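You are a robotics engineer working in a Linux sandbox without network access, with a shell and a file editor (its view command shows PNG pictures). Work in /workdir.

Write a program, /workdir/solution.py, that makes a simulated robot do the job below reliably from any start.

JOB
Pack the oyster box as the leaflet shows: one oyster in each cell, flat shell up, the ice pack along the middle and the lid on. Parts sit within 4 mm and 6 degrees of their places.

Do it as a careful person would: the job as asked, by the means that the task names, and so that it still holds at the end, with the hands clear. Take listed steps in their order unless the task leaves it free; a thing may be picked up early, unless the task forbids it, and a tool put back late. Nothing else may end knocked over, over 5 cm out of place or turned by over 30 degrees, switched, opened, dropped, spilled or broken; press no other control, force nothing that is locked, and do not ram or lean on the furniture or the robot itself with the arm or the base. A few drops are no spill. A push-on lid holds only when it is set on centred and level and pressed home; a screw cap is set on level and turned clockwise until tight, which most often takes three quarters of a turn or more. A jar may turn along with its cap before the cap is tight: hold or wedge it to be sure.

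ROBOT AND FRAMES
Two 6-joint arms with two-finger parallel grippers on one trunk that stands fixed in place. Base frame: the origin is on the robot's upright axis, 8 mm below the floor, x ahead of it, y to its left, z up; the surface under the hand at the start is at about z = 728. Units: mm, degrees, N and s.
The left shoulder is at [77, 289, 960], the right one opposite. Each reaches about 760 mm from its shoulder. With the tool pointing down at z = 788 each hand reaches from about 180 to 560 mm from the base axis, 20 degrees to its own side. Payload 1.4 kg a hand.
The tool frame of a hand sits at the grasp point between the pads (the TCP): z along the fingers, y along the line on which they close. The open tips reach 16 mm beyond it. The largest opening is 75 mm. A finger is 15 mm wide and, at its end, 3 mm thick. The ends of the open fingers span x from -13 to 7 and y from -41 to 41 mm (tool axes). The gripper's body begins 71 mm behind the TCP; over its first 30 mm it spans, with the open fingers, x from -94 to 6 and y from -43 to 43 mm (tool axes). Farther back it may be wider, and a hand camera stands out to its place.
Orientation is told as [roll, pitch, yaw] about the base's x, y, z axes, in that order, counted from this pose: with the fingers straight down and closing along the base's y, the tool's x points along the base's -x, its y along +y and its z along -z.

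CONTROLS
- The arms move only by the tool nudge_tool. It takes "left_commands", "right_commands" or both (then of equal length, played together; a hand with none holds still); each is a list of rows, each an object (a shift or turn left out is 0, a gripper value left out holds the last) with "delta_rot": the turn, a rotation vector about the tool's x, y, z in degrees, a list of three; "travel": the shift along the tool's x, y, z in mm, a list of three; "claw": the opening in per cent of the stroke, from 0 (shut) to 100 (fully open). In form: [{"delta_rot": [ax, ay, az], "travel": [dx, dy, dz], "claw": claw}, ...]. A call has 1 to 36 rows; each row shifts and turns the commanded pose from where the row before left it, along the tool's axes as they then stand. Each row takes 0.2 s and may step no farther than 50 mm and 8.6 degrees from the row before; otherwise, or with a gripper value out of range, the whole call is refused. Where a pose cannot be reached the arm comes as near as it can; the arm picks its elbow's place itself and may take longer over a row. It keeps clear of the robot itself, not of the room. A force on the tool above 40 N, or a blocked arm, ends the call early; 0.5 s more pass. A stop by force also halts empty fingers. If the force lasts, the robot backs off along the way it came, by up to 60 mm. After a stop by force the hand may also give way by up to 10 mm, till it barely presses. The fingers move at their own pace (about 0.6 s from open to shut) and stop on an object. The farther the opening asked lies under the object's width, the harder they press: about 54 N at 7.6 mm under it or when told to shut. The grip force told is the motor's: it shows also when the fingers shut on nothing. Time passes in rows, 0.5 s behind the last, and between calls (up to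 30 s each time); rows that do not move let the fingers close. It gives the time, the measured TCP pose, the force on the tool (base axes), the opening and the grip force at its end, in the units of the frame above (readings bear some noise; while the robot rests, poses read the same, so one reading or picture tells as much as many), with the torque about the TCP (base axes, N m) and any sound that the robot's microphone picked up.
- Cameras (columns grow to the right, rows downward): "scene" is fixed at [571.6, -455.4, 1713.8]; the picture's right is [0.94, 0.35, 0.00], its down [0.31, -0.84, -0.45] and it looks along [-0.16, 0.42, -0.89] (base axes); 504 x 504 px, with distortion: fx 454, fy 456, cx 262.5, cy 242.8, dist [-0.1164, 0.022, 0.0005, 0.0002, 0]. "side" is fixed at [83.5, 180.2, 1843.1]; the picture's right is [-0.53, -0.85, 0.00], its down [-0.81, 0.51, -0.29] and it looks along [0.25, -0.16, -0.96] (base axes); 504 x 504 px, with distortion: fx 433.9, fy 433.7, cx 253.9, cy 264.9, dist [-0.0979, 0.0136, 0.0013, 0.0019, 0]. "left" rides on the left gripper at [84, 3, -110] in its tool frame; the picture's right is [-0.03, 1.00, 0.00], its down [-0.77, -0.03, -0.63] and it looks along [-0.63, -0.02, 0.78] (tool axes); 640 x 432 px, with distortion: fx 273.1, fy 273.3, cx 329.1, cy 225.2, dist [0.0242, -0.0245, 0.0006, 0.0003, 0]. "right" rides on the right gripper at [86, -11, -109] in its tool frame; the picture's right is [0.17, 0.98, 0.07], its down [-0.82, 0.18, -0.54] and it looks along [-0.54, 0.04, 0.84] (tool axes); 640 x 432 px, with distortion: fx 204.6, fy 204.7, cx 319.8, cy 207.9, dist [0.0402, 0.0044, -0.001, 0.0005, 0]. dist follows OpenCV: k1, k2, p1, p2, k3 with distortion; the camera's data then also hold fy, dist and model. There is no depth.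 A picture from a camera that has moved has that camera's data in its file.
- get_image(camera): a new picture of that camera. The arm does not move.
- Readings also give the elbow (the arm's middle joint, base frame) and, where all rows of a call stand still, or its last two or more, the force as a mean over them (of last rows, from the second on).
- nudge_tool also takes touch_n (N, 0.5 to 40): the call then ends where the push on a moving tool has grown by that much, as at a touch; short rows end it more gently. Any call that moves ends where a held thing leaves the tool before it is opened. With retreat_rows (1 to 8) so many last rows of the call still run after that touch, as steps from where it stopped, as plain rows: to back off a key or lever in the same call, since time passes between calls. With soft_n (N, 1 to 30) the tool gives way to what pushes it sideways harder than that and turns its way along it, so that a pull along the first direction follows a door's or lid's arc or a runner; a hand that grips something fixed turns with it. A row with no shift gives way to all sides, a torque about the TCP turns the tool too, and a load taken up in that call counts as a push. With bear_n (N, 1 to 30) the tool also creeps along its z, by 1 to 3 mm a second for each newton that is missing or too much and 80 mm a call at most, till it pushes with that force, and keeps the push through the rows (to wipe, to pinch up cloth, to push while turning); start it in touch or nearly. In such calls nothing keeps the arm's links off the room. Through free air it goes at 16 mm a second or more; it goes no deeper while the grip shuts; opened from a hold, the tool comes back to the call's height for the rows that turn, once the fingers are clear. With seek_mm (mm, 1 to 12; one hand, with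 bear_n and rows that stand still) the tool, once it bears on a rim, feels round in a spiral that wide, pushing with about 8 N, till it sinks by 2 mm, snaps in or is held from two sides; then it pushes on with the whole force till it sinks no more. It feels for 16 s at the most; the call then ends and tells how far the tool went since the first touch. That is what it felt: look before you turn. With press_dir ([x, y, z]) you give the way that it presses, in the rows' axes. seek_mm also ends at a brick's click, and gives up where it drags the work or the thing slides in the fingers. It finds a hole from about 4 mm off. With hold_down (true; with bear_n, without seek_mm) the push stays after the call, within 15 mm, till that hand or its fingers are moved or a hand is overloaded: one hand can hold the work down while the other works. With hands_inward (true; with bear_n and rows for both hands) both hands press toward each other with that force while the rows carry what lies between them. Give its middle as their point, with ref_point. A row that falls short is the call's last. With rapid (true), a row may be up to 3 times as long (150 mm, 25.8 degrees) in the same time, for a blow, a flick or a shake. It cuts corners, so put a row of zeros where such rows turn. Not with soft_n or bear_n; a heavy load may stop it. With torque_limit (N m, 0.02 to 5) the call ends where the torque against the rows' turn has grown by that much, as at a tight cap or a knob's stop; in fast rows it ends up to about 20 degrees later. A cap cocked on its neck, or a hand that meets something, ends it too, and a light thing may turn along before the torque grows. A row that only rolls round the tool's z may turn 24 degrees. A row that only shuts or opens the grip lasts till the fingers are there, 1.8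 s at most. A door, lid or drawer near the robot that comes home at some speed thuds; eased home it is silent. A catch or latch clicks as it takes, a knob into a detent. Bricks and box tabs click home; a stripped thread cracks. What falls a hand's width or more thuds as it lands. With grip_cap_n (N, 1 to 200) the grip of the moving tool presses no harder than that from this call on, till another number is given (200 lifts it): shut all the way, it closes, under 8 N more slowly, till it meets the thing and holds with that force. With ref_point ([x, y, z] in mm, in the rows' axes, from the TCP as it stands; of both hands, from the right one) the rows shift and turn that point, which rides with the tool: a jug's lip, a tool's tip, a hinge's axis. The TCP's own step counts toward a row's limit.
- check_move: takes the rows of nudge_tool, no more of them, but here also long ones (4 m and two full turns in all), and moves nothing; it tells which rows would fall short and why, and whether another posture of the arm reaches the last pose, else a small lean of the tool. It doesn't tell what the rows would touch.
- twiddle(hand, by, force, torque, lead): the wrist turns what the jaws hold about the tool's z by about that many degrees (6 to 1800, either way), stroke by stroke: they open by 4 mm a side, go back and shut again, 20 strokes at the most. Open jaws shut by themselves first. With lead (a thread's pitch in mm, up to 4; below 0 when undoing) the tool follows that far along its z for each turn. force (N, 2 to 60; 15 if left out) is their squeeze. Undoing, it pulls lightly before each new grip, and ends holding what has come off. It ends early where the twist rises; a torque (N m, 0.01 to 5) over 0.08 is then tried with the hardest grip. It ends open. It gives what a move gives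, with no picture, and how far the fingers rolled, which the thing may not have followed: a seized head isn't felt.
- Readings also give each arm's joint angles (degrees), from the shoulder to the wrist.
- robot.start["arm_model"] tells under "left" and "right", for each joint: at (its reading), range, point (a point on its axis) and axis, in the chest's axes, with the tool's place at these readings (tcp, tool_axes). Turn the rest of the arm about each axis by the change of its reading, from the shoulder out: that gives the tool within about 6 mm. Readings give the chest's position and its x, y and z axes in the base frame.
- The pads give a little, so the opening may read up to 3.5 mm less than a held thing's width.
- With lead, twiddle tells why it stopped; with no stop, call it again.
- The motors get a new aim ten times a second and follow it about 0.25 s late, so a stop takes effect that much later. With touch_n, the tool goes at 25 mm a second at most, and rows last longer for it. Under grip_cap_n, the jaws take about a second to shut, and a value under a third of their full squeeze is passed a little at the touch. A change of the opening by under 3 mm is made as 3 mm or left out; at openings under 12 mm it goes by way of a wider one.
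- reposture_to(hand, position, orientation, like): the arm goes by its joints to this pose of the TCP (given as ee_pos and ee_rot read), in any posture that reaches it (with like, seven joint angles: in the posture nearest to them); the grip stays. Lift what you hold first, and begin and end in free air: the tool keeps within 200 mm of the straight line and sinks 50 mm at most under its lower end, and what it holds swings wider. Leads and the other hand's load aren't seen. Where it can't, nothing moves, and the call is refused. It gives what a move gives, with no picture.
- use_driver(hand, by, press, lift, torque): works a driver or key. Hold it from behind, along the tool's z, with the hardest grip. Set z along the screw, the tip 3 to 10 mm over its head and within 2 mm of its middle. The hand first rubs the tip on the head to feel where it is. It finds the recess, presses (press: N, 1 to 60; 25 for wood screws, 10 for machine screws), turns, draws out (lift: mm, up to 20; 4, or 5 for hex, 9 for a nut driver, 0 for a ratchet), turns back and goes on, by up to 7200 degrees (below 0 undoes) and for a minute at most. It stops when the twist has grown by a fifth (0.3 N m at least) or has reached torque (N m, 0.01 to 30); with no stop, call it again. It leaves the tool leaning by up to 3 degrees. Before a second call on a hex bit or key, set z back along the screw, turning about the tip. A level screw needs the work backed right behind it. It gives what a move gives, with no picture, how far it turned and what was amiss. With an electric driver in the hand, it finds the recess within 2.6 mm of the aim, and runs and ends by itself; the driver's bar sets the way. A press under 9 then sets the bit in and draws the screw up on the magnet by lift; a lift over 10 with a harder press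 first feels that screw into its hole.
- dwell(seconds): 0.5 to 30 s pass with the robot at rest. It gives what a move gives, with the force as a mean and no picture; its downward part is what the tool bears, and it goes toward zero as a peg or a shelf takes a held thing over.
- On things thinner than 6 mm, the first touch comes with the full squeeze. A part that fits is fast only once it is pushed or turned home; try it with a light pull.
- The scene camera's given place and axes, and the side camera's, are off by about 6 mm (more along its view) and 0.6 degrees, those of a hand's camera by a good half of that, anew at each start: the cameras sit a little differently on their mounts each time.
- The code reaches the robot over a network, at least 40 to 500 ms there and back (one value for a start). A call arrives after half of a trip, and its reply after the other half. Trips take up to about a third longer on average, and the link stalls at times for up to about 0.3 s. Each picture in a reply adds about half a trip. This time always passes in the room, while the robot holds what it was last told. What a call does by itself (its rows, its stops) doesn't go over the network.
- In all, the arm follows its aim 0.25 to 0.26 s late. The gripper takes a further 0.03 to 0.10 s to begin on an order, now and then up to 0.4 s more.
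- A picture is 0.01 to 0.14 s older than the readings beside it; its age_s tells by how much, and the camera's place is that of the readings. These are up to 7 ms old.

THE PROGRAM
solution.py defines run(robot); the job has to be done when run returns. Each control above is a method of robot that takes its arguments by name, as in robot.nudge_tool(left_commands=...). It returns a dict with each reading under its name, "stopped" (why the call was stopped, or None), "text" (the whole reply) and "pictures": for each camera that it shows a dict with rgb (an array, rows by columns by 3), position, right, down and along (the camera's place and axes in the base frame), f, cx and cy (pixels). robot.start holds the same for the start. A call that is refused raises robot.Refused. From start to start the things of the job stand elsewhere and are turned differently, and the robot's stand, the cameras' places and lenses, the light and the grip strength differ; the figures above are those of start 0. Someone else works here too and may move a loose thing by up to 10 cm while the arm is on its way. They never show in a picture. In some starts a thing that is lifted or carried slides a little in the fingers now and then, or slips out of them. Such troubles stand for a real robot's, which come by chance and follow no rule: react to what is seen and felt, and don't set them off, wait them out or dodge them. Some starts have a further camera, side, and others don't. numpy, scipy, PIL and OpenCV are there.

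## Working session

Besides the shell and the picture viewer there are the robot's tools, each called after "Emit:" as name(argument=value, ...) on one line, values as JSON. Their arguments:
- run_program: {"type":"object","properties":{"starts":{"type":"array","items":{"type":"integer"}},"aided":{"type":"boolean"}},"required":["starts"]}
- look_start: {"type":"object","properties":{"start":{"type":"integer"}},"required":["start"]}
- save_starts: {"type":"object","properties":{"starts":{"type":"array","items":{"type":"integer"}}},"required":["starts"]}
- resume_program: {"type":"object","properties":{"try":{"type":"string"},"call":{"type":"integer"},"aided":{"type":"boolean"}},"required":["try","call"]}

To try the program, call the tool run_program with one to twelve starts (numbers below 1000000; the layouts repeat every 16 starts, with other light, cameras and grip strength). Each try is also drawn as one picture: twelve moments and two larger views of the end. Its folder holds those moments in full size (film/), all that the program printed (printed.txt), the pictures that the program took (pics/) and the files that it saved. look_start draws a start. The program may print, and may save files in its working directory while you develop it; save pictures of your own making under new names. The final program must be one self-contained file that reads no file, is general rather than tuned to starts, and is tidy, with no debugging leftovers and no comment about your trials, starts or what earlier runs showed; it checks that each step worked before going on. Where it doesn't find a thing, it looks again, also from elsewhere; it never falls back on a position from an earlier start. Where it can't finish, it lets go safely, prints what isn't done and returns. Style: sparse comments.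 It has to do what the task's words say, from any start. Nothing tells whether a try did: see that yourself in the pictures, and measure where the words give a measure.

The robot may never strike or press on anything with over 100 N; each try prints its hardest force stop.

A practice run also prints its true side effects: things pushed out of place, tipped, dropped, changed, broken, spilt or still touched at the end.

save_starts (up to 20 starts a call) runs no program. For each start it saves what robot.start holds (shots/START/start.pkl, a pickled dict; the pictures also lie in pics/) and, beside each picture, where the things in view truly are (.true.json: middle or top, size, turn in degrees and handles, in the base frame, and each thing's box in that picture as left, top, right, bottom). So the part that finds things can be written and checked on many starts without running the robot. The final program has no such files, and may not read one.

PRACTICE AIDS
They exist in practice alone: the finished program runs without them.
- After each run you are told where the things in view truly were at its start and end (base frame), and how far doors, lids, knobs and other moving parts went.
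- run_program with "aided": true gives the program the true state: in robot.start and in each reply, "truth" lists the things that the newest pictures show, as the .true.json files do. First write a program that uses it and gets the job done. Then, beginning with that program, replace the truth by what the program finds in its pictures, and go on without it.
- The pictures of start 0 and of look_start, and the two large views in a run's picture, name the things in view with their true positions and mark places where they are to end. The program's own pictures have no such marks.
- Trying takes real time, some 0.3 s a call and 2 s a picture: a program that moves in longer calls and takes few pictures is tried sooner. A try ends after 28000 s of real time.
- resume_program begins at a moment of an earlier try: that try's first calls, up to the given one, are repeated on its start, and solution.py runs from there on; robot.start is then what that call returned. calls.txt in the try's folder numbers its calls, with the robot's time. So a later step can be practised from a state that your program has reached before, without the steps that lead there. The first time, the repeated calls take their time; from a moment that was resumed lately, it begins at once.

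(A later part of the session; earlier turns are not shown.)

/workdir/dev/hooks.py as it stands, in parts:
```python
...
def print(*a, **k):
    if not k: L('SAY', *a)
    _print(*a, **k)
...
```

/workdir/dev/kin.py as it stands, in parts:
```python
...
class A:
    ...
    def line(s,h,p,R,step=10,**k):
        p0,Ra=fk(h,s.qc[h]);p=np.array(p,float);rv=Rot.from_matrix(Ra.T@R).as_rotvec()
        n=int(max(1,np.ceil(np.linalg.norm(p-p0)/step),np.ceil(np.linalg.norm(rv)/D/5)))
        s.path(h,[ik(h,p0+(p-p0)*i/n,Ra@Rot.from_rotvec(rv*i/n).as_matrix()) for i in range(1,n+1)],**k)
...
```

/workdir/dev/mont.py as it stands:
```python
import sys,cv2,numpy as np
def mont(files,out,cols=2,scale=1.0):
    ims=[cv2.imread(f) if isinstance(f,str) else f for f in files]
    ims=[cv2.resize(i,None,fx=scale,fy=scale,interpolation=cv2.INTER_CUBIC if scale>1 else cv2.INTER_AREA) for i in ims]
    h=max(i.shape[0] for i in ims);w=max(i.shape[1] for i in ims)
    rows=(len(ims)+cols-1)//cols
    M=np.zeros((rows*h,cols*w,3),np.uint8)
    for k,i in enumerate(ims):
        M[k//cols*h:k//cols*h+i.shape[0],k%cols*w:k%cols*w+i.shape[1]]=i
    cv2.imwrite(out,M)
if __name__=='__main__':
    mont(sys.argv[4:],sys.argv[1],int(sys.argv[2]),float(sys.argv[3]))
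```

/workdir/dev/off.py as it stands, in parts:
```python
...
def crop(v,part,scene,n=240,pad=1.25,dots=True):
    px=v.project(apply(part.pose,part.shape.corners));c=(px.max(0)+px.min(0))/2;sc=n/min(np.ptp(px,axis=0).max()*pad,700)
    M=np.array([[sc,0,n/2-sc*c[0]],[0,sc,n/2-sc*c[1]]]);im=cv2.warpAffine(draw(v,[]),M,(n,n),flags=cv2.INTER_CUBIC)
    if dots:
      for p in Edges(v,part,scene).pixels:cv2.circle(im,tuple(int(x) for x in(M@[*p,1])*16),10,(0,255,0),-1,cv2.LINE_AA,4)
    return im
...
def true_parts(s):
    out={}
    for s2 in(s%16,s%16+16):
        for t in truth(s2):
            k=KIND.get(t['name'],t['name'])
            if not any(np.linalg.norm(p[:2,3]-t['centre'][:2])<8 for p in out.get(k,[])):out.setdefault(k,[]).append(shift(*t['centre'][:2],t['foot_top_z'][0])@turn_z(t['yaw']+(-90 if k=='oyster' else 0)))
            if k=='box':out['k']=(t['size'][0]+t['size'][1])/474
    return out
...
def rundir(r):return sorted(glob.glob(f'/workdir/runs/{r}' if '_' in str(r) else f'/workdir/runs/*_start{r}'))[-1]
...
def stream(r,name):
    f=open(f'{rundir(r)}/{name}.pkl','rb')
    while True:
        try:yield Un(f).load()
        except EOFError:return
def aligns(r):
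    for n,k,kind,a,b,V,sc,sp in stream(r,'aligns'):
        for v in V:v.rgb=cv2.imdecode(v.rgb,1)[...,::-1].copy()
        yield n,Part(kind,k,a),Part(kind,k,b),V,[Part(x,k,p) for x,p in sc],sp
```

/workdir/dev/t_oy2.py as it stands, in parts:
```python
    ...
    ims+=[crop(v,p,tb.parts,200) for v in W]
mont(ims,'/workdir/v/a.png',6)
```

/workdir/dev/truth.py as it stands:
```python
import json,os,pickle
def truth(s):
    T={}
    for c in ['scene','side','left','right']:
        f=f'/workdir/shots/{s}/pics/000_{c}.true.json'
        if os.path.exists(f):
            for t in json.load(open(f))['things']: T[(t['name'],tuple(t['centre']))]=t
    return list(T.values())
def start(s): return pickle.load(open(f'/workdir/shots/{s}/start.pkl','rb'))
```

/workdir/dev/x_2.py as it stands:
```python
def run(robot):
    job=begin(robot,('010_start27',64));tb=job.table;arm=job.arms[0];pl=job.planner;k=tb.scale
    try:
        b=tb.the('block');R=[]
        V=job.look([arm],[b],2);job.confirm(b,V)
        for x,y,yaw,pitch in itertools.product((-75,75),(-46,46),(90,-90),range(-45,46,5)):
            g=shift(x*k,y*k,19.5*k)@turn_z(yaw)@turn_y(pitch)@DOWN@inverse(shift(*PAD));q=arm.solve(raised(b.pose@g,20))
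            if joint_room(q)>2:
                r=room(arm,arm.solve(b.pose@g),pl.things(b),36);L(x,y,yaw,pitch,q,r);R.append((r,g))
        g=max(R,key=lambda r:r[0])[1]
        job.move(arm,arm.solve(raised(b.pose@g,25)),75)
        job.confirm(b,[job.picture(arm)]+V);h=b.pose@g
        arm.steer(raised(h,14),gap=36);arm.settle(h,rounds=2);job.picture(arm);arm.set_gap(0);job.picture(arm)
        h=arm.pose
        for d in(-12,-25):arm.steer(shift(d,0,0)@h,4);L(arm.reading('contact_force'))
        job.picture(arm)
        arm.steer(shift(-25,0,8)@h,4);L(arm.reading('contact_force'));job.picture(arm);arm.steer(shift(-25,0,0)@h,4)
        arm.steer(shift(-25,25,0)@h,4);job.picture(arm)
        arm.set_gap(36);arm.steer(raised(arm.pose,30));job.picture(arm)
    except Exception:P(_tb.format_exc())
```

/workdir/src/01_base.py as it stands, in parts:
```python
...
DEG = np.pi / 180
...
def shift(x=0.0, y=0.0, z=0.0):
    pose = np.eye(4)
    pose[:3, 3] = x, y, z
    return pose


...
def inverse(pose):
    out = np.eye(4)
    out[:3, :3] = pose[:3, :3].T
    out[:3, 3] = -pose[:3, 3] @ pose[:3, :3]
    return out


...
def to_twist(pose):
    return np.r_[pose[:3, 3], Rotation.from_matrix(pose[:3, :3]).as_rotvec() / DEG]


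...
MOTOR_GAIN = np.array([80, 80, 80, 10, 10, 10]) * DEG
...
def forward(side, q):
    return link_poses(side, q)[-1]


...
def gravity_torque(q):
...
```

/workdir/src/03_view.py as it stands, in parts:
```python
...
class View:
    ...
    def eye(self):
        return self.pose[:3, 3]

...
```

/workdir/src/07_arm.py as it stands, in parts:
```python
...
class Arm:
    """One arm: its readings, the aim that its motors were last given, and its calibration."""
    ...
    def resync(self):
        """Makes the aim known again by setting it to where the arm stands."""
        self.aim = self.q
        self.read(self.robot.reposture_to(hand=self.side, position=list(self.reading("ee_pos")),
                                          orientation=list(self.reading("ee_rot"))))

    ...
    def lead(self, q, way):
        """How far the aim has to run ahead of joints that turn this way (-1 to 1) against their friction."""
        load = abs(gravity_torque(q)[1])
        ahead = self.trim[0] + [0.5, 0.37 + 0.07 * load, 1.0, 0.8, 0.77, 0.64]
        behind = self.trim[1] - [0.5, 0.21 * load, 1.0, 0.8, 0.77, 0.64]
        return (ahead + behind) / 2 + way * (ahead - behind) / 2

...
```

Emit:
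run_program(starts=[40,41,32,35], aided=true)

```text
start 40: the program ran to its end; ended at 1431 s after 475 calls; force stops 0; side effects: ob box on the floor; ob cross0 on the floor; ob cross1 on the floor; ob oyster0 on the floor; ob oyster1 on the floor; ob oyster3 on the floor; picture: runs/012_start40/film.png
truly, at the start (base frame, mm): oyster box middle [367.0, 100.0, 744.0], turned 11.0 degrees; long divider middle [460.0, 364.0, 738.0], turned -83.0 degrees; short divider middle [492.0, 383.0, 738.0], turned 96.0 degrees; short divider middle [525.0, 387.0, 738.0], turned 96.0 degrees; cupped oyster middle [443.0, -87.0, 734.0], turned -125.0 degrees; cupped oyster middle [427.0, -189.0, 734.0], turned -68.0 degrees; cupped oyster middle [469.0, -256.0, 734.0], turned -50.0 degrees; cupped oyster middle [324.0, -105.0, 734.0], turned -51.0 degrees; cupped oyster middle [322.0, -185.0, 734.0], turned 103.0 degrees; cupped oyster middle [321.0, -298.0, 734.0], turned 84.0 degrees; ice pack middle [556.0, -108.0, 720.0], turned -78.0 degrees; box lid middle [286.0, 390.0, 725.0], turned -83.0 degrees; ice pan middle [387.0, -194.0, 721.0], turned -82.0 degrees; divider block middle [492.0, 383.0, 721.0], turned -84.0 degrees; leaflet middle [713.0, 129.0, 836.0], turned -90.0 degrees
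truly, at the end (base frame, mm): oyster box middle [164.0, -953.0, 26.0], turned 133.0 degrees; long divider middle [252.0, -877.0, -7.0], turned -49.0 degrees; short divider middle [665.0, -77.0, -7.0], turned 152.0 degrees; short divider middle [44.0, -803.0, -7.0], turned 150.0 degrees; cupped oyster middle [-1135.0, -997.0, 4.0], turned 137.0 degrees; cupped oyster middle [-458.0, -435.0, 4.0], turned -73.0 degrees; cupped oyster middle [468.0, -259.0, 734.0], turned -52.0 degrees; cupped oyster middle [-591.0, -1284.0, 4.0], turned 101.0 degrees; cupped oyster middle [321.0, -185.0, 734.0], turned 108.0 degrees; cupped oyster middle [321.0, -298.0, 734.0], turned 84.0 degrees; ice pack middle [556.0, -108.0, 720.0], turned -78.0 degrees; box lid middle [286.0, 390.0, 725.0], turned -83.0 degrees; divider block middle [492.0, 383.0, 721.0], turned -83.0 degrees; ice pan middle [387.0, -195.0, 721.0], turned -82.0 degrees
Trying again: the short divider caught on something.
Trying again: the short divider caught on something.
Trying again: the oyster is not where it was.
Trying again: the box was not found.
Trying again: the box was not found.
Trying again: the box was not found.
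Trying again: the box was not found.
Trying again: the box was not found.
Trying again: the box was not found.
Trying again: the box was not found.
Trying again: the box was not found.
Trying again: the box was not found.

start 41: the program ran to its end; ended at 737 s after 249 calls; force stops 0; side effects: ob box is still touched; picture: runs/012_start41/film.png
truly, at the start (base frame, mm): oyster box middle [326.0, 128.0, 745.0], turned -178.0 degrees; long divider middle [408.0, 474.0, 739.0], turned -68.0 degrees; short divider middle [440.0, 487.0, 739.0], turned 112.0 degrees; short divider middle [472.0, 500.0, 739.0], turned 112.0 degrees; cupped oyster middle [358.0, -93.0, 734.0], turned 72.0 degrees; cupped oyster middle [355.0, -183.0, 734.0], turned 14.0 degrees; cupped oyster middle [362.0, -269.0, 734.0], turned -97.0 degrees; cupped oyster middle [218.0, -121.0, 734.0], turned -101.0 degrees; cupped oyster middle [197.0, -209.0, 734.0], turned 110.0 degrees; cupped oyster middle [210.0, -290.0, 734.0], turned 77.0 degrees; ice pack middle [470.0, -206.0, 721.0], turned -93.0 degrees; box lid middle [252.0, 387.0, 727.0], turned -84.0 degrees; ice pan middle [279.0, -191.0, 721.0], turned -90.0 degrees; leaflet middle [617.0, 122.0, 836.0], turned -89.0 degrees; divider block middle [440.0, 487.0, 722.0], turned -68.0 degrees
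truly, at the end (base frame, mm): oyster box middle [389.0, 384.0, 952.0], turned -53.0 degrees; long divider middle [384.0, 379.0, 946.0], turned -53.0 degrees; short divider middle [425.0, 358.0, 968.0], turned 34.0 degrees; short divider middle [473.0, 500.0, 739.0], turned 112.0 degrees; cupped oyster middle [358.0, -93.0, 734.0], turned 72.0 degrees; cupped oyster middle [355.0, -183.0, 734.0], turned 14.0 degrees; cupped oyster middle [362.0, -269.0, 734.0], turned -97.0 degrees; cupped oyster middle [218.0, -121.0, 734.0], turned -101.0 degrees; cupped oyster middle [197.0, -209.0, 734.0], turned 110.0 degrees; cupped oyster middle [210.0, -290.0, 734.0], turned 77.0 degrees; ice pack middle [470.0, -206.0, 721.0], turned -93.0 degrees; box lid middle [252.0, 387.0, 727.0], turned -84.0 degrees; divider block middle [441.0, 488.0, 722.0], turned -68.0 degrees; yellow gift tin middle [299.0, -729.0, 723.0], turned -56.0 degrees; ice pan middle [279.0, -191.0, 721.0], turned -90.0 degrees
Trying again: the short divider is not where it was.
Trying again: the box is not where it was.
Trying again: the box was not found.
Trying again: the box was not found.
Trying again: the box was not found.
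Trying again: the box was not found.
Trying again: the box was not found.
Trying again: the box was not found.
Trying again: the box was not found.

start 32: the program ran to its end; ended at 569 s after 187 calls; force stops 0; side effects: ob long is still touched; picture: runs/012_start32/film.png
truly, at the start (base frame, mm): oyster box middle [394.0, 88.0, 763.0], turned 166.0 degrees; long divider middle [554.0, 348.0, 757.0], turned -101.0 degrees; short divider middle [590.0, 341.0, 757.0], turned 79.0 degrees; short divider middle [625.0, 334.0, 757.0], turned 79.0 degrees; cupped oyster middle [371.0, -134.0, 752.0], turned 101.0 degrees; cupped oyster middle [352.0, -214.0, 752.0], turned 51.0 degrees; cupped oyster middle [311.0, -285.0, 752.0], turned 19.0 degrees; cupped oyster middle [283.0, -98.0, 752.0], turned 19.0 degrees; cupped oyster middle [249.0, -181.0, 752.0], turned 19.0 degrees; cupped oyster middle [227.0, -263.0, 752.0], turned -131.0 degrees; ice pack middle [560.0, -279.0, 737.0], turned 97.0 degrees; box lid middle [406.0, 375.0, 743.0], turned -104.0 degrees; ice pan middle [302.0, -196.0, 738.0], turned -110.0 degrees; divider block middle [590.0, 341.0, 739.0], turned -101.0 degrees
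truly, at the end (base frame, mm): oyster box middle [401.0, 110.0, 763.0], turned 171.0 degrees; long divider middle [311.0, 476.0, 970.0], turned -145.0 degrees; short divider middle [595.0, 340.0, 757.0], turned 79.0 degrees; short divider middle [629.0, 333.0, 757.0], turned 78.0 degrees; cupped oyster middle [371.0, -134.0, 752.0], turned 101.0 degrees; cupped oyster middle [352.0, -214.0, 752.0], turned 51.0 degrees; cupped oyster middle [311.0, -285.0, 752.0], turned 19.0 degrees; cupped oyster middle [283.0, -98.0, 752.0], turned 19.0 degrees; cupped oyster middle [249.0, -181.0, 752.0], turned 19.0 degrees; cupped oyster middle [227.0, -263.0, 752.0], turned -131.0 degrees; ice pack middle [560.0, -279.0, 737.0], turned 97.0 degrees; box lid middle [406.0, 375.0, 743.0], turned -104.0 degrees; ice pan middle [302.0, -196.0, 738.0], turned -110.0 degrees; divider block middle [594.0, 340.0, 739.0], turned -102.0 degrees; yellow gift tin middle [187.0, -786.0, 739.0], turned -13.0 degrees
Trying again: the long divider caught on something.
Trying again: the long divider caught on something.
Trying again: the long divider is not in the fingers as it was.
Trying again: the long divider is not in the fingers as it was.
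Trying again: the long divider is not in the fingers as it was.
Trying again: the long divider is not in the fingers as it was.
Trying again: the long divider is not in the fingers as it was.
Trying again: the long divider is not in the fingers as it was.
Trying again: the long divider is not in the fingers as it was.
Trying again: the long divider is not in the fingers as it was.

start 35: the program ran to its end; ended at 8 s after 3 calls; force stops 0; side effects: none; picture: runs/012_start35/film.png
truly, at the start (base frame, mm): oyster box middle [343.0, 253.0, 746.0], turned -168.0 degrees; long divider middle [375.0, 563.0, 739.0], turned -84.0 degrees; short divider middle [410.0, 566.0, 739.0], turned 96.0 degrees; short divider middle [445.0, 570.0, 739.0], turned 96.0 degrees; cupped oyster middle [399.0, 33.0, 735.0], turned -57.0 degrees; cupped oyster middle [403.0, -29.0, 735.0], turned -80.0 degrees; cupped oyster middle [414.0, -124.0, 735.0], turned -100.0 degrees; cupped oyster middle [291.0, 24.0, 735.0], turned 146.0 degrees; cupped oyster middle [318.0, -83.0, 735.0], turned -72.0 degrees; cupped oyster middle [327.0, -149.0, 735.0], turned 134.0 degrees; ice pack middle [590.0, -35.0, 721.0], turned 111.0 degrees; box lid middle [215.0, 547.0, 727.0], turned -83.0 degrees; ice pan middle [360.0, -56.0, 721.0], turned -76.0 degrees; divider block middle [410.0, 566.0, 722.0], turned -84.0 degrees; leaflet middle [643.0, 342.0, 836.0], turned -79.0 degrees
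truly, at the end (base frame, mm): oyster box middle [343.0, 253.0, 746.0], turned -168.0 degrees; long divider middle [375.0, 563.0, 739.0], turned -84.0 degrees; short divider middle [410.0, 566.0, 739.0], turned 96.0 degrees; short divider middle [445.0, 570.0, 739.0], turned 96.0 degrees; cupped oyster middle [399.0, 33.0, 735.0], turned -57.0 degrees; cupped oyster middle [403.0, -29.0, 735.0], turned -80.0 degrees; cupped oyster middle [414.0, -124.0, 735.0], turned -100.0 degrees; cupped oyster middle [291.0, 24.0, 735.0], turned 146.0 degrees; cupped oyster middle [318.0, -83.0, 735.0], turned -72.0 degrees; cupped oyster middle [327.0, -149.0, 735.0], turned 134.0 degrees; ice pack middle [590.0, -35.0, 721.0], turned 111.0 degrees; box lid middle [215.0, 547.0, 727.0], turned -83.0 degrees; yellow gift tin middle [483.0, -639.0, 723.0], turned 37.0 degrees; divider block middle [410.0, 566.0, 722.0], turned -84.0 degrees; leaflet middle [643.0, 342.0, 836.0], turned -79.0 degrees
```

```bash
cd /workdir/runs && tail -4 012_start35/out.txt | cut -c1-200; tail -1 012_start35/texts.txt | tr '|' '\n' | grep -i "short\|stop\|joint ang\|nudge"; sed -n 1,42p 012_start32/out.txt | sed 's/steer \[[^]]*\] ->/st/' | cut -c1-110
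```

```text
  File "solution.py", line 1018, in follow
    raise Trouble(f"the {self.side} arm does not reach there")
sol_dev.Trouble: the left arm does not reach there

3 nudge_tool {'right_commands': 29} real 4.1 time_s: 8.0 
 left_joint angles: [-10.5, -0.6, 0.0, 94.5, 86.0, 90.5, -11.7] 
 right_joint angles: [-35.1, 9.6, 0.0, 90.4, 69.8, 90.3, -0.2] 
64 t185 checkpoint
64 t185  GRIP left long divider [560. 350. 738.] x0 p-5 r0 to [401.  89. 736.]
68 t221   align#1 long divider 0.98 174 [-1.6  0.6 -0.   0.  -0.  -0.1]
69 t223   st [-1.6 -0.9 -1.0|0.2 0.2 -0.1]
70 t223   align#2 long divider 0.98 179 [-0.4  0.2 -0.   0.   0.   0.1]
71 t225   st [-0.2 -0.3 1.7|0.2 -0.1 -0.1]
72 t227   st [-2.0 0.2 -3.9|0.0 0.5 -0.0]
73 t229   st [2.5 -1.9 7.9|-0.1 -0.9 -0.2]
74 t230   gap 0.0 -> 3.0 F 54
75 t232  st [2.2 1.0 4.9|0.4 -0.6 0.2]
75 t232  PUT long divider
79 t247   align#3 box 0.94 187 [-0.6 -0.3 -0.   0.   0.   0.1]
79 t247   align#4 long divider 0.93 271 [ 1.9  0.2  0.2 -0.1  0.1 -0.3]
80 t250   st [-1.3 0.1 -1.3|0.3 0.5 0.2]
81 t252   st [0.4 0.2 4.5|0.1 0.1 -0.0]
83 t252   align#5 box 0.90 196 [ 0.1 -0.7 -0.   0.   0.   0. ]
83 t252   align#6 long divider 0.91 246 [ 0.2  0.1  1.5 -0.1 -5.7 -0.1]
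84 t255   st [1.6 -0.1 8.3|-0.7 -0.3 0.2]
85 t257   st [1.6 -1.4 4.2|-0.4 -0.6 -0.1]
86 t259   st [-0.6 0.6 1.8|-0.1 -0.0 0.2]
87 t261   st [-0.2 -0.6 4.1|0.2 -0.3 -0.1]
88 t263   st [-0.7 -0.4 18.2|0.1 -0.0 -0.2]
88 t263  SAY Trying again: the long divider caught on something.
88 t263  RECOVER long divider
89 t266   st [3.1 -0.1 0.5|0.1 0.1 -0.0]
93 t278    align#7 box 0.86 796 [ 3.4  1.7  0.  -0.  -0.  -0.3]
93 t278   LOCATED box [398.  89. 730.]
93 t278  PUT long divider
98 t294   align#8 box 0.91 188 [ 0.  -1.3 -0.   0.   0.   0.2]
98 t294   align#9 long divider 0.73 257 [ 1.7 -0.2  5.8 -0.5 -1.4  0.4]
99 t297   st [-0.4 0.8 -2.1|-0.1 0.3 -0.1]
100 t298   st [1.4 0.3 0.1|0.1 -0.1 -0.1]
101 t301   st [-1.8 -0.8 -4.7|0.3 0.4 0.0]
103 t301   align#10 box 0.92 198 [-0.1  0.5 -0.   0.  -0.  -0.2]
103 t301   align#11 long divider 0.69 227 [ 0.5 -0.2  3.3  0.5 -2.4  0. ]
103 t301   align#12 long divider 0.83 241 [  1.2   0.1  -7.6   0.9 -14.3  -0.3]
104 t304   st [3.8 -2.0 5.2|-0.1 -1.0 -0.1]
105 t306   st [3.7 -1.0 0.4|-0.4 -0.8 0.3]
106 t308   st [2.5 -3.5 2.2|-0.5 -0.5 -0.1]
107 t310   st [2.0 -3.4 3.9|-0.4 -0.5 -0.2]
108 t312   st [1.7 -3.6 17.6|-0.7 -0.9 -0.2]
108 t312  SAY Trying again: the long divider caught on something.
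```

```bash
cd /workdir/runs && awk '/PUT short/{f=1} f' 012_start41/out.txt | sed 's/steer \[[^]]*\] ->/st/' | cut -c1-110 | head -32
```

```text
104 t295  PUT short divider
109 t315   align#10 box 0.97 198 [-0.4 -1.   0.  -0.  -0.  -0.2]
109 t315   align#11 short divider 0.94 121 [-2.2  0.2 -2.2  0.3  1.4 -0.2]
110 t318   st [-0.1 0.1 -0.0|-0.0 -0.2 -0.0]
111 t320   st [-1.4 1.8 4.0|0.3 0.3 0.1]
113 t320   align#12 box 0.97 203 [ 0.4  1.3  0.  -0.  -0.  -0. ]
113 t320   align#13 short divider 0.94 116 [ 1.9  0.2  0.2  0.  -2.4  0.2]
114 t323   st [-1.4 2.7 8.7|1.1 -0.4 0.7]
115 t325   st [-1.6 3.6 5.4|1.0 -0.2 0.2]
116 t326   st [-2.1 3.2 3.7|0.9 -0.0 0.2]
117 t329   st [-1.4 3.7 1.2|1.1 0.3 -0.0]
118 t331   st [-1.9 4.6 6.3|1.5 0.6 0.1]
119 t334   st [-2.9 4.1 19.7|1.6 0.6 -0.1]
121 t337   press [-0. -0. -8.] moved [0.6 -1.3 0.3|-0.3 -0.2 -0.1]
122 t339   gap 27.8 -> 28.0 F 0
123 t341   st [1.6 -0.5 -1.1|-0.1 -0.1 0.2]
124 t344   st [0.2 1.4 0.1|-0.1 -0.1 -0.0]
125 t345   gap 75.0 -> 74.5 F 0
127 t345   align#14 short divider 0.94 196 [ 1.1  0.6  0.8 -1.2 -0.1  2. ]
127 t345  PUT done
127 t345  MISFIT 1.43 short divider [ 4.8  3.   0.8 -1.2 -0.2  1.9]
127 t345  GRIP left short divider [283. 132. 721.] x-21 p0 r0 to [286. 128. 720.]
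130 t354   align#15 short divider 0.96 163 [-2.5 -0.5  0.  -0.  -0.  -1.4]
131 t358   st [0.8 2.2 -2.0|0.1 0.0 -0.2]
132 t358   align#16 short divider 0.61 175 [ 3.4  0.9  0.  -0.  -0.   1.2]
132 t358  SAY Trying again: the short divider is not where it was.
132 t358  RECOVER short divider
133 t359   gap 40.3 -> 40.2 F 0
134 t362   st [1.6 0.5 -0.4|-0.1 -0.1 0.1]
140 t384    align#17 box 0.75 806 [ 0.5  4.1 -0.   0.  -0.  -1. ]
140 t384   LOCATED box [326. 133. 714.]
146 t407    align#18 short divider 0.61 315 [ 3.4 -0.6  0.  -0.  -0.   3.7]
```

```bash
cd /workdir/dev && export OMP_NUM_THREADS=1 OPENBLAS_NUM_THREADS=1 && cat > tr.py <<'E'
from off import *
r=sys.argv[1];a,b=int(sys.argv[2]),int(sys.argv[3]);last={}
for n,T in stream(r,'truth'):
    if a<=n<=b:
        o=[]
        for t in T:
            if any(w in t['name'] for w in sys.argv[4:]):
                s='%s%s y%.0f z%s'%(t['name'][:9],[round(x) for x in t['centre']],t['yaw'],[round(x) for x in t['foot_top_z']])
                if s not in last:o.append(s)
                last[s]=1
        if o:print(n,' | '.join(o).replace(', ',','))
E
cat > al.py <<'E'
from off import *
r=sys.argv[1];N=list(map(int,sys.argv[3:]));ims=[];n0=int(sys.argv[2])
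for n,a,b,V,sc,sp in aligns(r):
    if n in N:
        for v in V:
            im=crop(v,b,sc+[b],n0,1.15);cv2.putText(im,str(n),(3,14),0,.5,(0,255,255),1);ims.append(im)
mont(ims,'/workdir/v/a.png',min(len(ims),max(1,1300//n0)))
E
python3 tr.py 012_start41 60 135 divider 'oyster box'; echo; python3 tr.py 012_start32 60 110 long 'oyster box'; python3 al.py 012_start41 420 11 13 14
```

```text
63 oyster bo[326,128,745] y-178 z[712,778] | long divi[408,474,739] y-68 z[720,758] | short div[440,487,739] y112 z[720,758] | short div[472,500,739] y112 z[720,758] | divider b[440,487,722] y-68 z[712,732]
78 long divi[327,127,812] y-178 z[792,832]
82 oyster bo[325,128,745] y-178 z[712,778] | long divi[325,127,781] y-179 z[762,801]
94 long divi[326,128,736] y-178 z[717,755]
108 short div[285,126,812] y-88 z[791,832] | short div[473,500,739] y112 z[720,758] | divider b[441,488,722] y-68 z[712,732]
112 oyster bo[325,129,745] y-179 z[712,778] | long divi[326,128,736] y-179 z[717,755] | short div[284,130,789] y-89 z[761,817]
126 oyster bo[325,132,745] y-179 z[712,778] | long divi[324,132,736] y-179 z[717,755] | short div[284,134,766] y-89 z[717,815]

62 oyster bo[394,88,763] y166 z[728,798] | long divi[554,348,757] y-101 z[736,777]
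78 long divi[390,88,832] y165 z[811,852]
82 long divi[392,88,804] y166 z[770,838]
91 oyster bo[392,89,763] y166 z[728,798] | long divi[389,90,827] y166 z[774,880]
97 long divi[380,91,830] y166 z[776,884]
102 long divi[382,91,789] y165 z[738,840]
```

View /workdir/v/a.png

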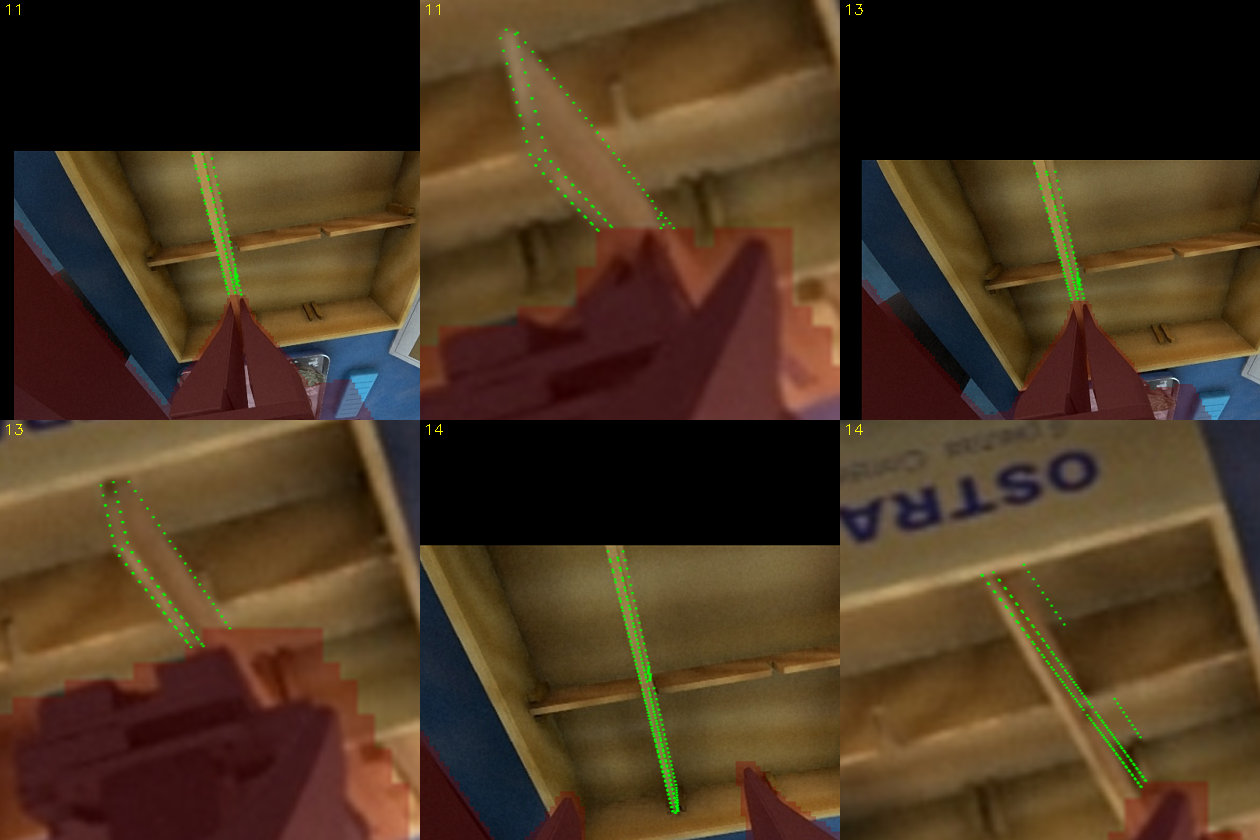

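```bash
cd /workdir/dev && cat > lg.sh <<'E'
#!/bin/bash
# lg.sh run from to : compact log
awk -v a=$2 -v b=$3 '$1+0>=a && $1+0<=b' /workdir/runs/$1/out.txt | sed -E 's/ t[0-9]+ +/ /; s/steer \[[^]]*\] ->/st/; s/ +/ /g; s/-?0\.0?([] |])/0\1/g; s/\[ /[/; s/ \]/]/; s/ divider//' | cut -c1-120 | paste -sd';' | fold -w 4000
E
chmod +x lg.sh; grep -n "GRIP\|SAY\|MISFIT" ../runs/012_start40/out.txt | cut -d: -f2- | head -22 | cut -c1-120
```

```text
65 t174  GRIP left long divider [458. 365. 721.] x0 p0 r0 to [366. 101. 719.]
97 t260  MISFIT 0.46 long divider [ 1.3 -0.  -1.4 -0.  -0.1 -0. ]
97 t260  GRIP left short divider [490. 384. 721.] x-21 p0 r0 to [329.  93. 719.]
127 t322  MISFIT 0.29 short divider [ 0.3 -0.1 -1.1 -0.3  0.1 -0. ]
127 t322  GRIP left short divider [523. 388. 721.] x-21 p-5 r0 to [403. 109. 719.]
161 t394  MISFIT 0.80 short divider [ 3.   1.1 -0.6  0.5  0.  -0. ]
161 t394  GRIP left short divider [401. 114. 719.] x-21 p-5 r0 to [403. 111. 719.]
176 t430  SAY Trying again: the short divider caught on something.
191 t467  SAY Trying again: the short divider caught on something.
219 t522  MISFIT 0.39 short divider [ 0.5  0.5 -1.4 -0.3  0.2 -0.2]
219 t522  GRIP right oyster [442. -86. 724.] x-8 p0 r4 to [297.  41. 719.]
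244 t572  MISFIT 0.56 oyster [ 0.3  2.1  0.8 -0.2  1.4  1.8]
244 t572  GRIP left oyster [ 323. -104.  724.] x-8 p0 r4 to [427. 168. 719.]
269 t627  MISFIT 0.50 oyster [ 1.5 -0.8  1.   0.  -1.6 -0.2]
269 t627  GRIP right oyster [ 427. -189.  724.] x-8 p-5 r0 to [370.  56. 719.]
294 t687  SAY Trying again: the oyster is not where it was.
312 t764  SAY Trying again: the box was not found.
333 t847  SAY Trying again: the box was not found.
354 t937  SAY Trying again: the box was not found.
371 t1005  SAY Trying again: the box was not found.
393 t1091  SAY Trying again: the box was not found.
415 t1190  SAY Trying again: the box was not found.
```

```bash
cd /workdir/dev && export OMP_NUM_THREADS=1 OPENBLAS_NUM_THREADS=1 && ./lg.sh 012_start40 220 244; ./lg.sh 012_start40 270 304; python3 tr.py 012_start40 215 305 'oyster'; python3 - <<'E'
import glob
from mont import mont
P=sorted(glob.glob('/workdir/runs/012_start40/pics/*.png'));print([p.split('/')[-1] for p in P[-75:-50]])
E
```

```text
222 align#35 oyster 0.97 66 [-1. -0.2 0 0 0 -0.2];223 st [-0.1 -1.5 0.8|-0.1 -0.3 -0.1];224 align#36 oyster 0.96 70 [0.2 0.2 0 0 0 -0.1];225 st [0.2 0.8 0.6|0.3 0 -0.3];226 gap 0 -> 47.2 F 55;227 st [-1.5 -1.3 1.0|-0.1 -0.1 -0.2];227 PUT oyster;230 align#37 box 0.96 404 [-0.8 -1.7 0 0 0 -0.2];230 align#38 oyster 0.96 53 [0.4 0.1 -1.4 -1.5 0.3 0.4];231 st [0.5 -2.1 -0.3|0 0.1 0.2];232 st [-1.9 -1.9 -0.2|-0.3 0.1 0.1];233 st [-0.8 -1.1 0.4|-0.1 0.1 0.2];234 st [-3.3 -3.2 -1.7|-0.4 0.2 -0.2];235 align#39 box 0.97 342 [-1.8 1.7 0 0 0 0.2];235 align#40 oyster 0.96 43 [-1.4 0.1 1.3 0.7 4.1 -0.3];236 st [-1.5 -1.4 -0.6|0.2 -0.2 -0.2];237 st [-1.6 -1.6 -0.8|0 0.1 -0.2];238 st [-1.0 -2.0 -1.6|-0.4 0.3 0.2];239 st [-0.5 -0.2 1.3|0 0 -0.1];240 gap 54.4 -> 52.8 F 0;241 st [0.4 -0.4 5.6|0.4 -0.2 -0.1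];242 st [0.5 1.0 7.5|0.8 -0.4 0.1];243 gap 75.0 -> 75.2 F 0;244 align#41 oyster 0.96 59 [0.3 2.5 0.8 -0.2 1.4 1.9];244 PUT done;244 MISFIT 0.56 oyster [0.3 2.1 0.8 -0.2 1.4 1.8];244 checkpoint;244 GRIP left oyster [323. -104. 724.] x-8 p0 r4 to [427. 168. 719.]
272 align#49 oyster 0.97 65 [-1.2 1.3 0 0 0 -1.9];273 st [-0.1 -0.4 -1.2|-0.1 -0.2 0.2];274 align#50 oyster 0.97 69 [0 0 0 0 0 0];275 st [-5.7 -2.0 -3.9|-0.2 0.5 -0.1];276 st [-1.8 -0.5 -2.3|-0.1 0.4 0.1];277 gap 0 -> 47.2 F 54;278 st [2.0 -2.4 4.1|0.2 -0.4 -0.1];278 PUT oyster;280 align#51 box 0.97 508 [0.7 0.2 0 0 0 0];280 align#52 oyster 0.96 51 [0.5 0 -2.3 -0.9 2.4 -2.3];281 st [-2.0 -1.6 -0.2|-0.2 0.7 -0.2];282 st [-1.4 -0.6 3.8|0.2 0 0.2];283 st [-0.4 -2.9 -1.2|-0.5 0.2 -0.1];284 st [-3.6 -2.9 -2.9|-0.2 0.6 -0.3];285 align#53 box 0.98 448 [-0.5 -0.3 0 0 0 0];285 align#54 oyster 0.95 39 [0.1 -0.7 2.9 -2.7 0.2 -1.5];286 st [-3.5 -3.3 0.9|-0.1 0.1 -0.2];287 st [-2.1 -4.8 -1.2|-0.3 0.3 -0.3];288 st [-2.6 -4.1 -0.8|-0.5 0.4 0];289 st [-1.9 -1.6 1.6|-0.2 0.1 0.1];290 gap 72.4 -> 58.4 F 0;291 st [-5.9 -7.9 -11.5|-1.8 1.6 -0.5];292 st [-5.0 -8.9 -14.3|-2.3 1.4 0.2];293 gap 75.0 -> 59.2 F 0;294 align#55 oyster 0.48 55 [0.2 0.9 0 0.1 0 -0.2];294 SAY Trying again: the oyster is not where it was.;294 RECOVER oyster;295 gap 71.2 -> 59.6 F 0;296 st [-4.6 -7.7 -13.7|-2.0 1.5 0.3];302 align#56 box 0.08 799 [0.5 6.1 0 0 0 0]
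218 oyster bo[363,104,744] y11 z[711,776] | cupped oy[443,-87,734] y-125 z[722,747] | cupped oy[427,-189,734] y-68 z[722,747] | cupped oy[469,-256,734] y-50 z[722,747] | cupped oy[324,-105,734] y-51 z[722,747] | cupped oy[322,-185,734] y103 z[722,747] | cupped oy[321,-298,734] y84 z[722,747]
230 cupped oy[297,43,801] y14 z[788,814]
235 cupped oy[294,37,739] y12 z[726,752]
244 oyster bo[360,104,744] y12 z[711,776] | cupped oy[295,40,728] y14 z[716,741]
257 cupped oy[426,166,804] y11 z[792,817]
260 cupped oy[424,166,737] y14 z[721,753]
269 oyster bo[362,104,744] y12 z[711,776] | cupped oy[297,41,728] y14 z[716,741] | cupped oy[428,166,728] y11 z[716,741]
280 cupped oy[369,54,799] y11 z[786,812]
285 cupped oy[368,54,739] y13 z[725,753]
294 oyster bo[352,94,809] y13 z[773,845] | cupped oy[289,29,796] y16 z[782,810] | cupped oy[362,45,796] y15 z[782,809] | cupped oy[417,157,792] y13 z[778,806]
298 oyster bo[385,114,812] y-51 z[712,913] | cupped oy[306,127,839] y-47 z[815,864] | cupped oy[341,82,798] y-47 z[774,822] | cupped oy[458,91,745] y-51 z[719,770]
302 oyster bo[348,-507,980] y-125 z[932,1028] | cupped oy[343,-426,957] y-121 z[939,974] | cupped oy[302,-482,960] y-120 z[943,977] | cupped oy[469,-257,734] y-50 z[722,747] | cupped oy[333,-607,973] y-124 z[956,991] | cupped oy[322,-186,734] y103 z[722,747]
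305 oyster bo[406,84,803] y1 z[719,888] | cupped oy[338,35,778] y9 z[750,806] | cupped oy[406,36,768] y6 z[739,796] | cupped oy[495,128,790] y1 z[762,819]
['234_left.png', '235_right.png', '240_left.png', '241_right.png', '252_left.png', '253_right.png', '257_right.png', '259_right.png', '265_right.png', '271_right.png', '280_right.png', '286_left.png', '288_left.png', '294_left.png', '297_left.png', '307_left.png', '310_right.png', '312_right.png', '319_right.png', '324_right.png', '333_right.png', '338_right.png', '342_left.png', '346_right.png', '349_left.png']
```

```bash
cd /workdir/dev && export OMP_NUM_THREADS=1 OPENBLAS_NUM_THREADS=1 && cat x_fric.py | head -30; cat > fr.py <<'E'
from off import *
R=[]
for r in ('010_start24','010_start27','012_start40','012_start41','012_start32'):
    for n,side,a,path,way,b,trim,load in stream(r,'follow'):
        if r=='012_start40' and n>280 or r=='012_start41' and n>108 or r=='012_start32' and n>80:continue
        last=path[-1]-(a if len(path)<3 else path[max(0,len(path)-6)]);R.append((side=='left',path[-1]-a,way,b-path[-1]-np.where(way>0,trim[0],np.where(way<0,trim[1],trim.mean(0))),gravity_torque(path[-1]),path[-1]-(path[-2] if len(path)>1 else a),b-path[-1]))
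S,D,W,E,G,V,E0=map(np.array,zip(*R));print(len(R))
def plot(x,y,c,xr,yr,t):
    im=np.full((260,320,3),255,np.uint8)
    for g in np.arange(-2,2.1,.5):cv2.line(im,(0,int(130-g/yr*130)),(320,int(130-g/yr*130)),(220,220,220) if g else (0,0,0))
    cv2.line(im,(160,0),(160,260),0)
    for a,b,k in zip(x,y,c):cv2.circle(im,(int(160+a/xr*160),int(130-b/yr*130)),2,(255,0,0) if k else (0,0,255),-1)
    cv2.putText(im,t,(3,12),0,.45,0);return im
ims=[plot(np.sign(D[:,j])*np.log10(1+np.abs(D[:,j])/.1),E[:,j],S,3,1.5,'j%d err vs log move'%j) for j in range(6)]
ims+=[plot(np.abs(G[:,j])*W[:,j],E[:,j],S,14,1.5,'j%d err vs load*way'%j) for j in (1,2)]
mont(ims,'/workdir/v/a.png',4)
E
python3 fr.py
```

```text
def run(robot):
    robot=Spy(robot);arms=[Arm(robot,h) for h in SHOULDER];V=[]
    for a in arms:a.resync()
    park=lambda a:np.array([25 if a.side=='left' else -25,10,90,70,0,0.])
    arms[1].travel([park(arms[1])])
    rng=np.random.default_rng(1);L=[]
    a=arms[0];S=STICTION
    for k in range(3):
        T=shift([300,400,500][k],rng.uniform(200,400),900)@turn_z(rng.uniform(-60,60))@turn_y(-15)@DOWN
        if k==2:T=shift(470,300,900)@turn_y(-5)@DOWN
        q=backward('left',T);a.travel([q])
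        for rep in range(12):
            d=rng.choice([-1,1],6);n=[3,6][rep%2];st=[0,2][rep//2%2]
            c0=q-2*d*S;c1=q+.75*d*S
            a.send([c0,c0]+list(np.linspace(c0,c1,n+1)[1:])+[c1]*st);L.append(('A',k,d,n,st,q,a.aim,a.q))
        for rep in range(2):
            q1=backward('left',shift(z=-30)@T);d=np.where(q1>q-1e-6,1,-1);c0=q-2*d*S;c1=q+.75*d*S
            a.send([c0,c0]+list(np.linspace(c0,c1,5)[1:]));P('hover',to_twist(shift(*T[:3,3]*-1)@forward('left',a.q)@inverse(T)@shift(*T[:3,3])),a.aim-a.q,q1-q)
            for j in range(4):
                Ts=[shift(z=-12*j-12*(i+1)/(2+2*rep))@T for i in range(2+2*rep)]
                a.send([backward('left',X)+.75*d*S for X in Ts]);X=Ts[-1];P('  down',to_twist(shift(*X[:3,3]*-1)@forward('left',a.q)@inverse(X)@shift(*X[:3,3])),a.aim-a.q)
    _pickle.dump(L,open('fric.pkl','wb'))
388
```

View /workdir/v/a.png

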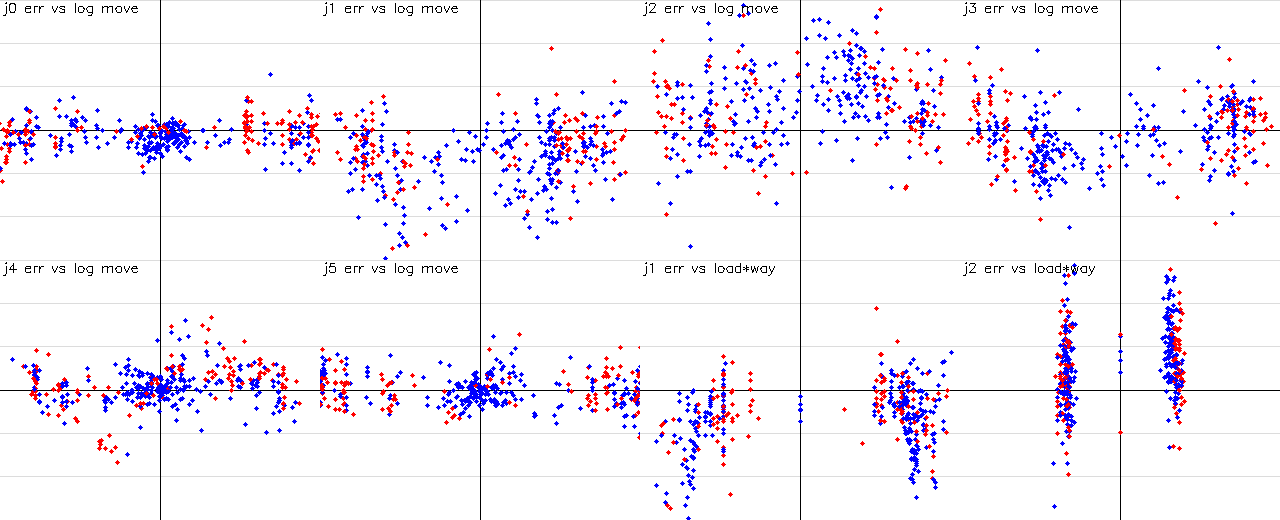

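```bash
cd /workdir/dev && export OMP_NUM_THREADS=1 OPENBLAS_NUM_THREADS=1 && cat > fr2.py <<'E'
from off import *
import re
def forces(r):
    F={}
    for l in open(rundir(r)+'/texts.txt'):
        d={k:np.array(eval(v)) for k,v in re.findall(r'(\w+_(?:contact_force|ft_torque|joint angles)): (\[[^\]]*\])',l)};F[int(l.split()[0])]=d
    return F
r=sys.argv[1];F=forces(r)
for n,side,a,path,way,b,trim,load in stream(r,'follow'):
    if side==sys.argv[2] and int(sys.argv[3])<=n<=int(sys.argv[4]):
        A=Arm.__new__(Arm);A.trim=trim;aim=path[-1]+A.lead(path[-1],0)
        J=np.array([to_twist(shift(*-forward(side,b)[:3,3])@forward(side,b+.01*e)@inverse(forward(side,b))@shift(*forward(side,b)[:3,3]))*100 for e in np.eye(6)])
        tau=J[:,:3]@F[n][side+'_contact_force']/1000/DEG+J[:,3:]@F[n][side+'_ft_torque']
        print(n,len(path),b[1:3].round(),'mv',(path[-1]-a)[1:4].round(1),'lag',(path[-1]+A.lead(path[-1],way)-b)[1:4],'rest',(aim-b)[1:4],'byF',(-tau/MOTOR_GAIN)[1:4])
E
python3 fr2.py 012_start32 left 56 81;python3 fr2.py 012_start40 right 270 284
```

```text
56 19 [57. 60.] mv [ 6.2 -4.9 15.2] lag [ 1.42 -0.94  0.74] rest [-0.37  0.06 -0.06] byF [-0.08  0.08  1.11]
58 6 [57. 54.] mv [  0.3  -5.8 -19.8] lag [ 1.34 -0.97 -0.83] rest [-0.56  0.03 -0.03] byF [0.56 1.05 6.92]
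60 19 [10. 90.] mv [-47.6  35.9   8. ] lag [-1.53  1.24  0.45] rest [-0.41  0.24 -0.35] byF [0.21 0.47 2.04]
67 16 [63. 45.] mv [ 52.7 -44.2   0.4] lag [ 0.93 -0.38  0.09] rest [-1.    0.62 -0.71] byF [ 0.97  1.6  11.18]
69 3 [64. 49.] mv [ 0.9  3.4 -4.6] lag [ 1.62  0.08 -0.38] rest [-0.32 -0.92  0.42] byF [0.77 1.03 6.2 ]
71 1 [64. 48.] mv [ 0.4 -1.   0.5] lag [ 1.7  -1.46  0.98] rest [-0.24 -0.46  0.18] byF [-0.02  0.2   2.16]
72 3 [66. 50.] mv [ 1.9  1.8 -3.5] lag [ 1.09  0.89 -0.82] rest [-0.98 -0.23  0.04] byF [0.15 0.53 4.39]
73 1 [65. 50.] mv [-0.4 -0.1 -0. ] lag [-1.54 -1.57  0.19] rest [ 0.4  -0.48  0.19] byF [ 0.13  0.04 -0.4 ]
75 4 [63. 45.] mv [-1.3 -4.4  6.5] lag [-2.03 -0.96  0.7 ] rest [-0.21  0.22 -0.16] byF [0.94 1.45 9.75]
76 24 [36. 84.] mv [-26.9  38.9 -14.5] lag [-1.98  0.97 -0.82] rest [-0.54 -0.21  0.04] byF [0.26 0.69 3.82]
80 2 [38. 84.] mv [ 1.1  0.1 -1.3] lag [ 0.71  1.16 -1.23] rest [-0.75 -0.03 -0.37] byF [-0.16 -0.16 -0.6 ]
81 5 [39. 86.] mv [ 1.6  2.9 -5. ] lag [ 1.03  1.87 -2.2 ] rest [-0.34  0.62 -1.22] byF [ 0.09 -0.26 -2.94]
271 19 [41. 92.] mv [ 31.2   1.6 -28.3] lag [ 1.44  0.15 -0.61] rest [-0.29 -1.03  0.24] byF [-0.49 -0.45 -0.96]
273 3 [44. 93.] mv [ 2.9 -0.  -3.6] lag [ 1.56 -1.89 -0.09] rest [-0.19 -0.71  0.76] byF [0.12 0.56 3.69]
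275 3 [47. 95.] mv [ 2.9  0.3 -3. ] lag [ 1.69 -0.64  0.24] rest [-0.08 -1.82  1.08] byF [-0.86 -1.63 -7.99]
276 1 [47. 93.] mv [ 0.1 -1.4  0.8] lag [ 1.34 -1.73  1.19] rest [-0.45 -0.67  0.47] byF [-0.26 -0.18 -0.07]
278 4 [42. 93.] mv [-4.1 -0.6  4.2] lag [-1.32 -1.54  0.94] rest [ 0.36 -0.48  0.21] byF [-0.29 -0.47 -2.23]
279 21 [57. 56.] mv [ 14.7 -37.   23.7] lag [ 1.26 -2.03 -0.19] rest [-0.7  -0.97  0.54] byF [0.02 0.98 8.93]
281 2 [59. 54.] mv [ 1.6 -2.3  1.1] lag [ 1.55 -1.56  0.6 ] rest [-0.42 -0.5  -0.14] byF [0.53 0.98 6.4 ]
282 1 [58. 55.] mv [-0.   0.  -0.6] lag [-1.41 -0.38 -0.12] rest [ 0.55 -1.43  0.49] byF [-0.66 -0.49 -1.25]
283 1 [59. 55.] mv [ 0.9 -0.9  0.2] lag [ 1.63 -2.04  0.84] rest [-0.21 -1.05  0.27] byF [-0.36 -0.22 -0.28]
284 11 [63. 60.] mv [ 4.5  3.9 -8.9] lag [ 1.91 -0.89  0.25] rest [ 0.02 -1.89  0.79] byF [0.26 0.89 6.64]
```

```bash
cd /workdir/dev && export OMP_NUM_THREADS=1 OPENBLAS_NUM_THREADS=1 && cat > fr3.py <<'E'
from off import *
ims=[]
for r,sd in (('010_start24','left'),('012_start40','left'),('012_start40','right'),('012_start32','left')):
    im=np.full((240,640,3),255,np.uint8)
    for g in np.arange(-2,2.1,.5):cv2.line(im,(0,int(120-g*55)),(640,int(120-g*55)),(220,220,220) if g else (0,0,0))
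    k=0
    for n,side,a,path,way,b,trim,load in stream(r,'follow'):
        if side!=sd:continue
        e=b-path[-1]-np.where(way>0,trim[0],np.where(way<0,trim[1],trim.mean(0)));k+=1
        for j,c in ((1,(255,0,0)),(2,(0,0,255)),(3,(0,160,0))):cv2.circle(im,(k*4,int(120-e[j]*55)),2+(j==2),c,-1 if way[j]>0 else 1)
    cv2.putText(im,r+sd,(3,12),0,.45,0);ims.append(im)
    print(r,[l.split()[0] for l in open(rundir(r)+'/texts.txt') if 'reposture' in l])
mont(ims,'/workdir/v/a.png',2)
E
python3 fr3.py
```

```text
010_start24 ['1', '2']
012_start40 ['1', '2']
012_start40 ['1', '2']
012_start32 ['1', '2']
```

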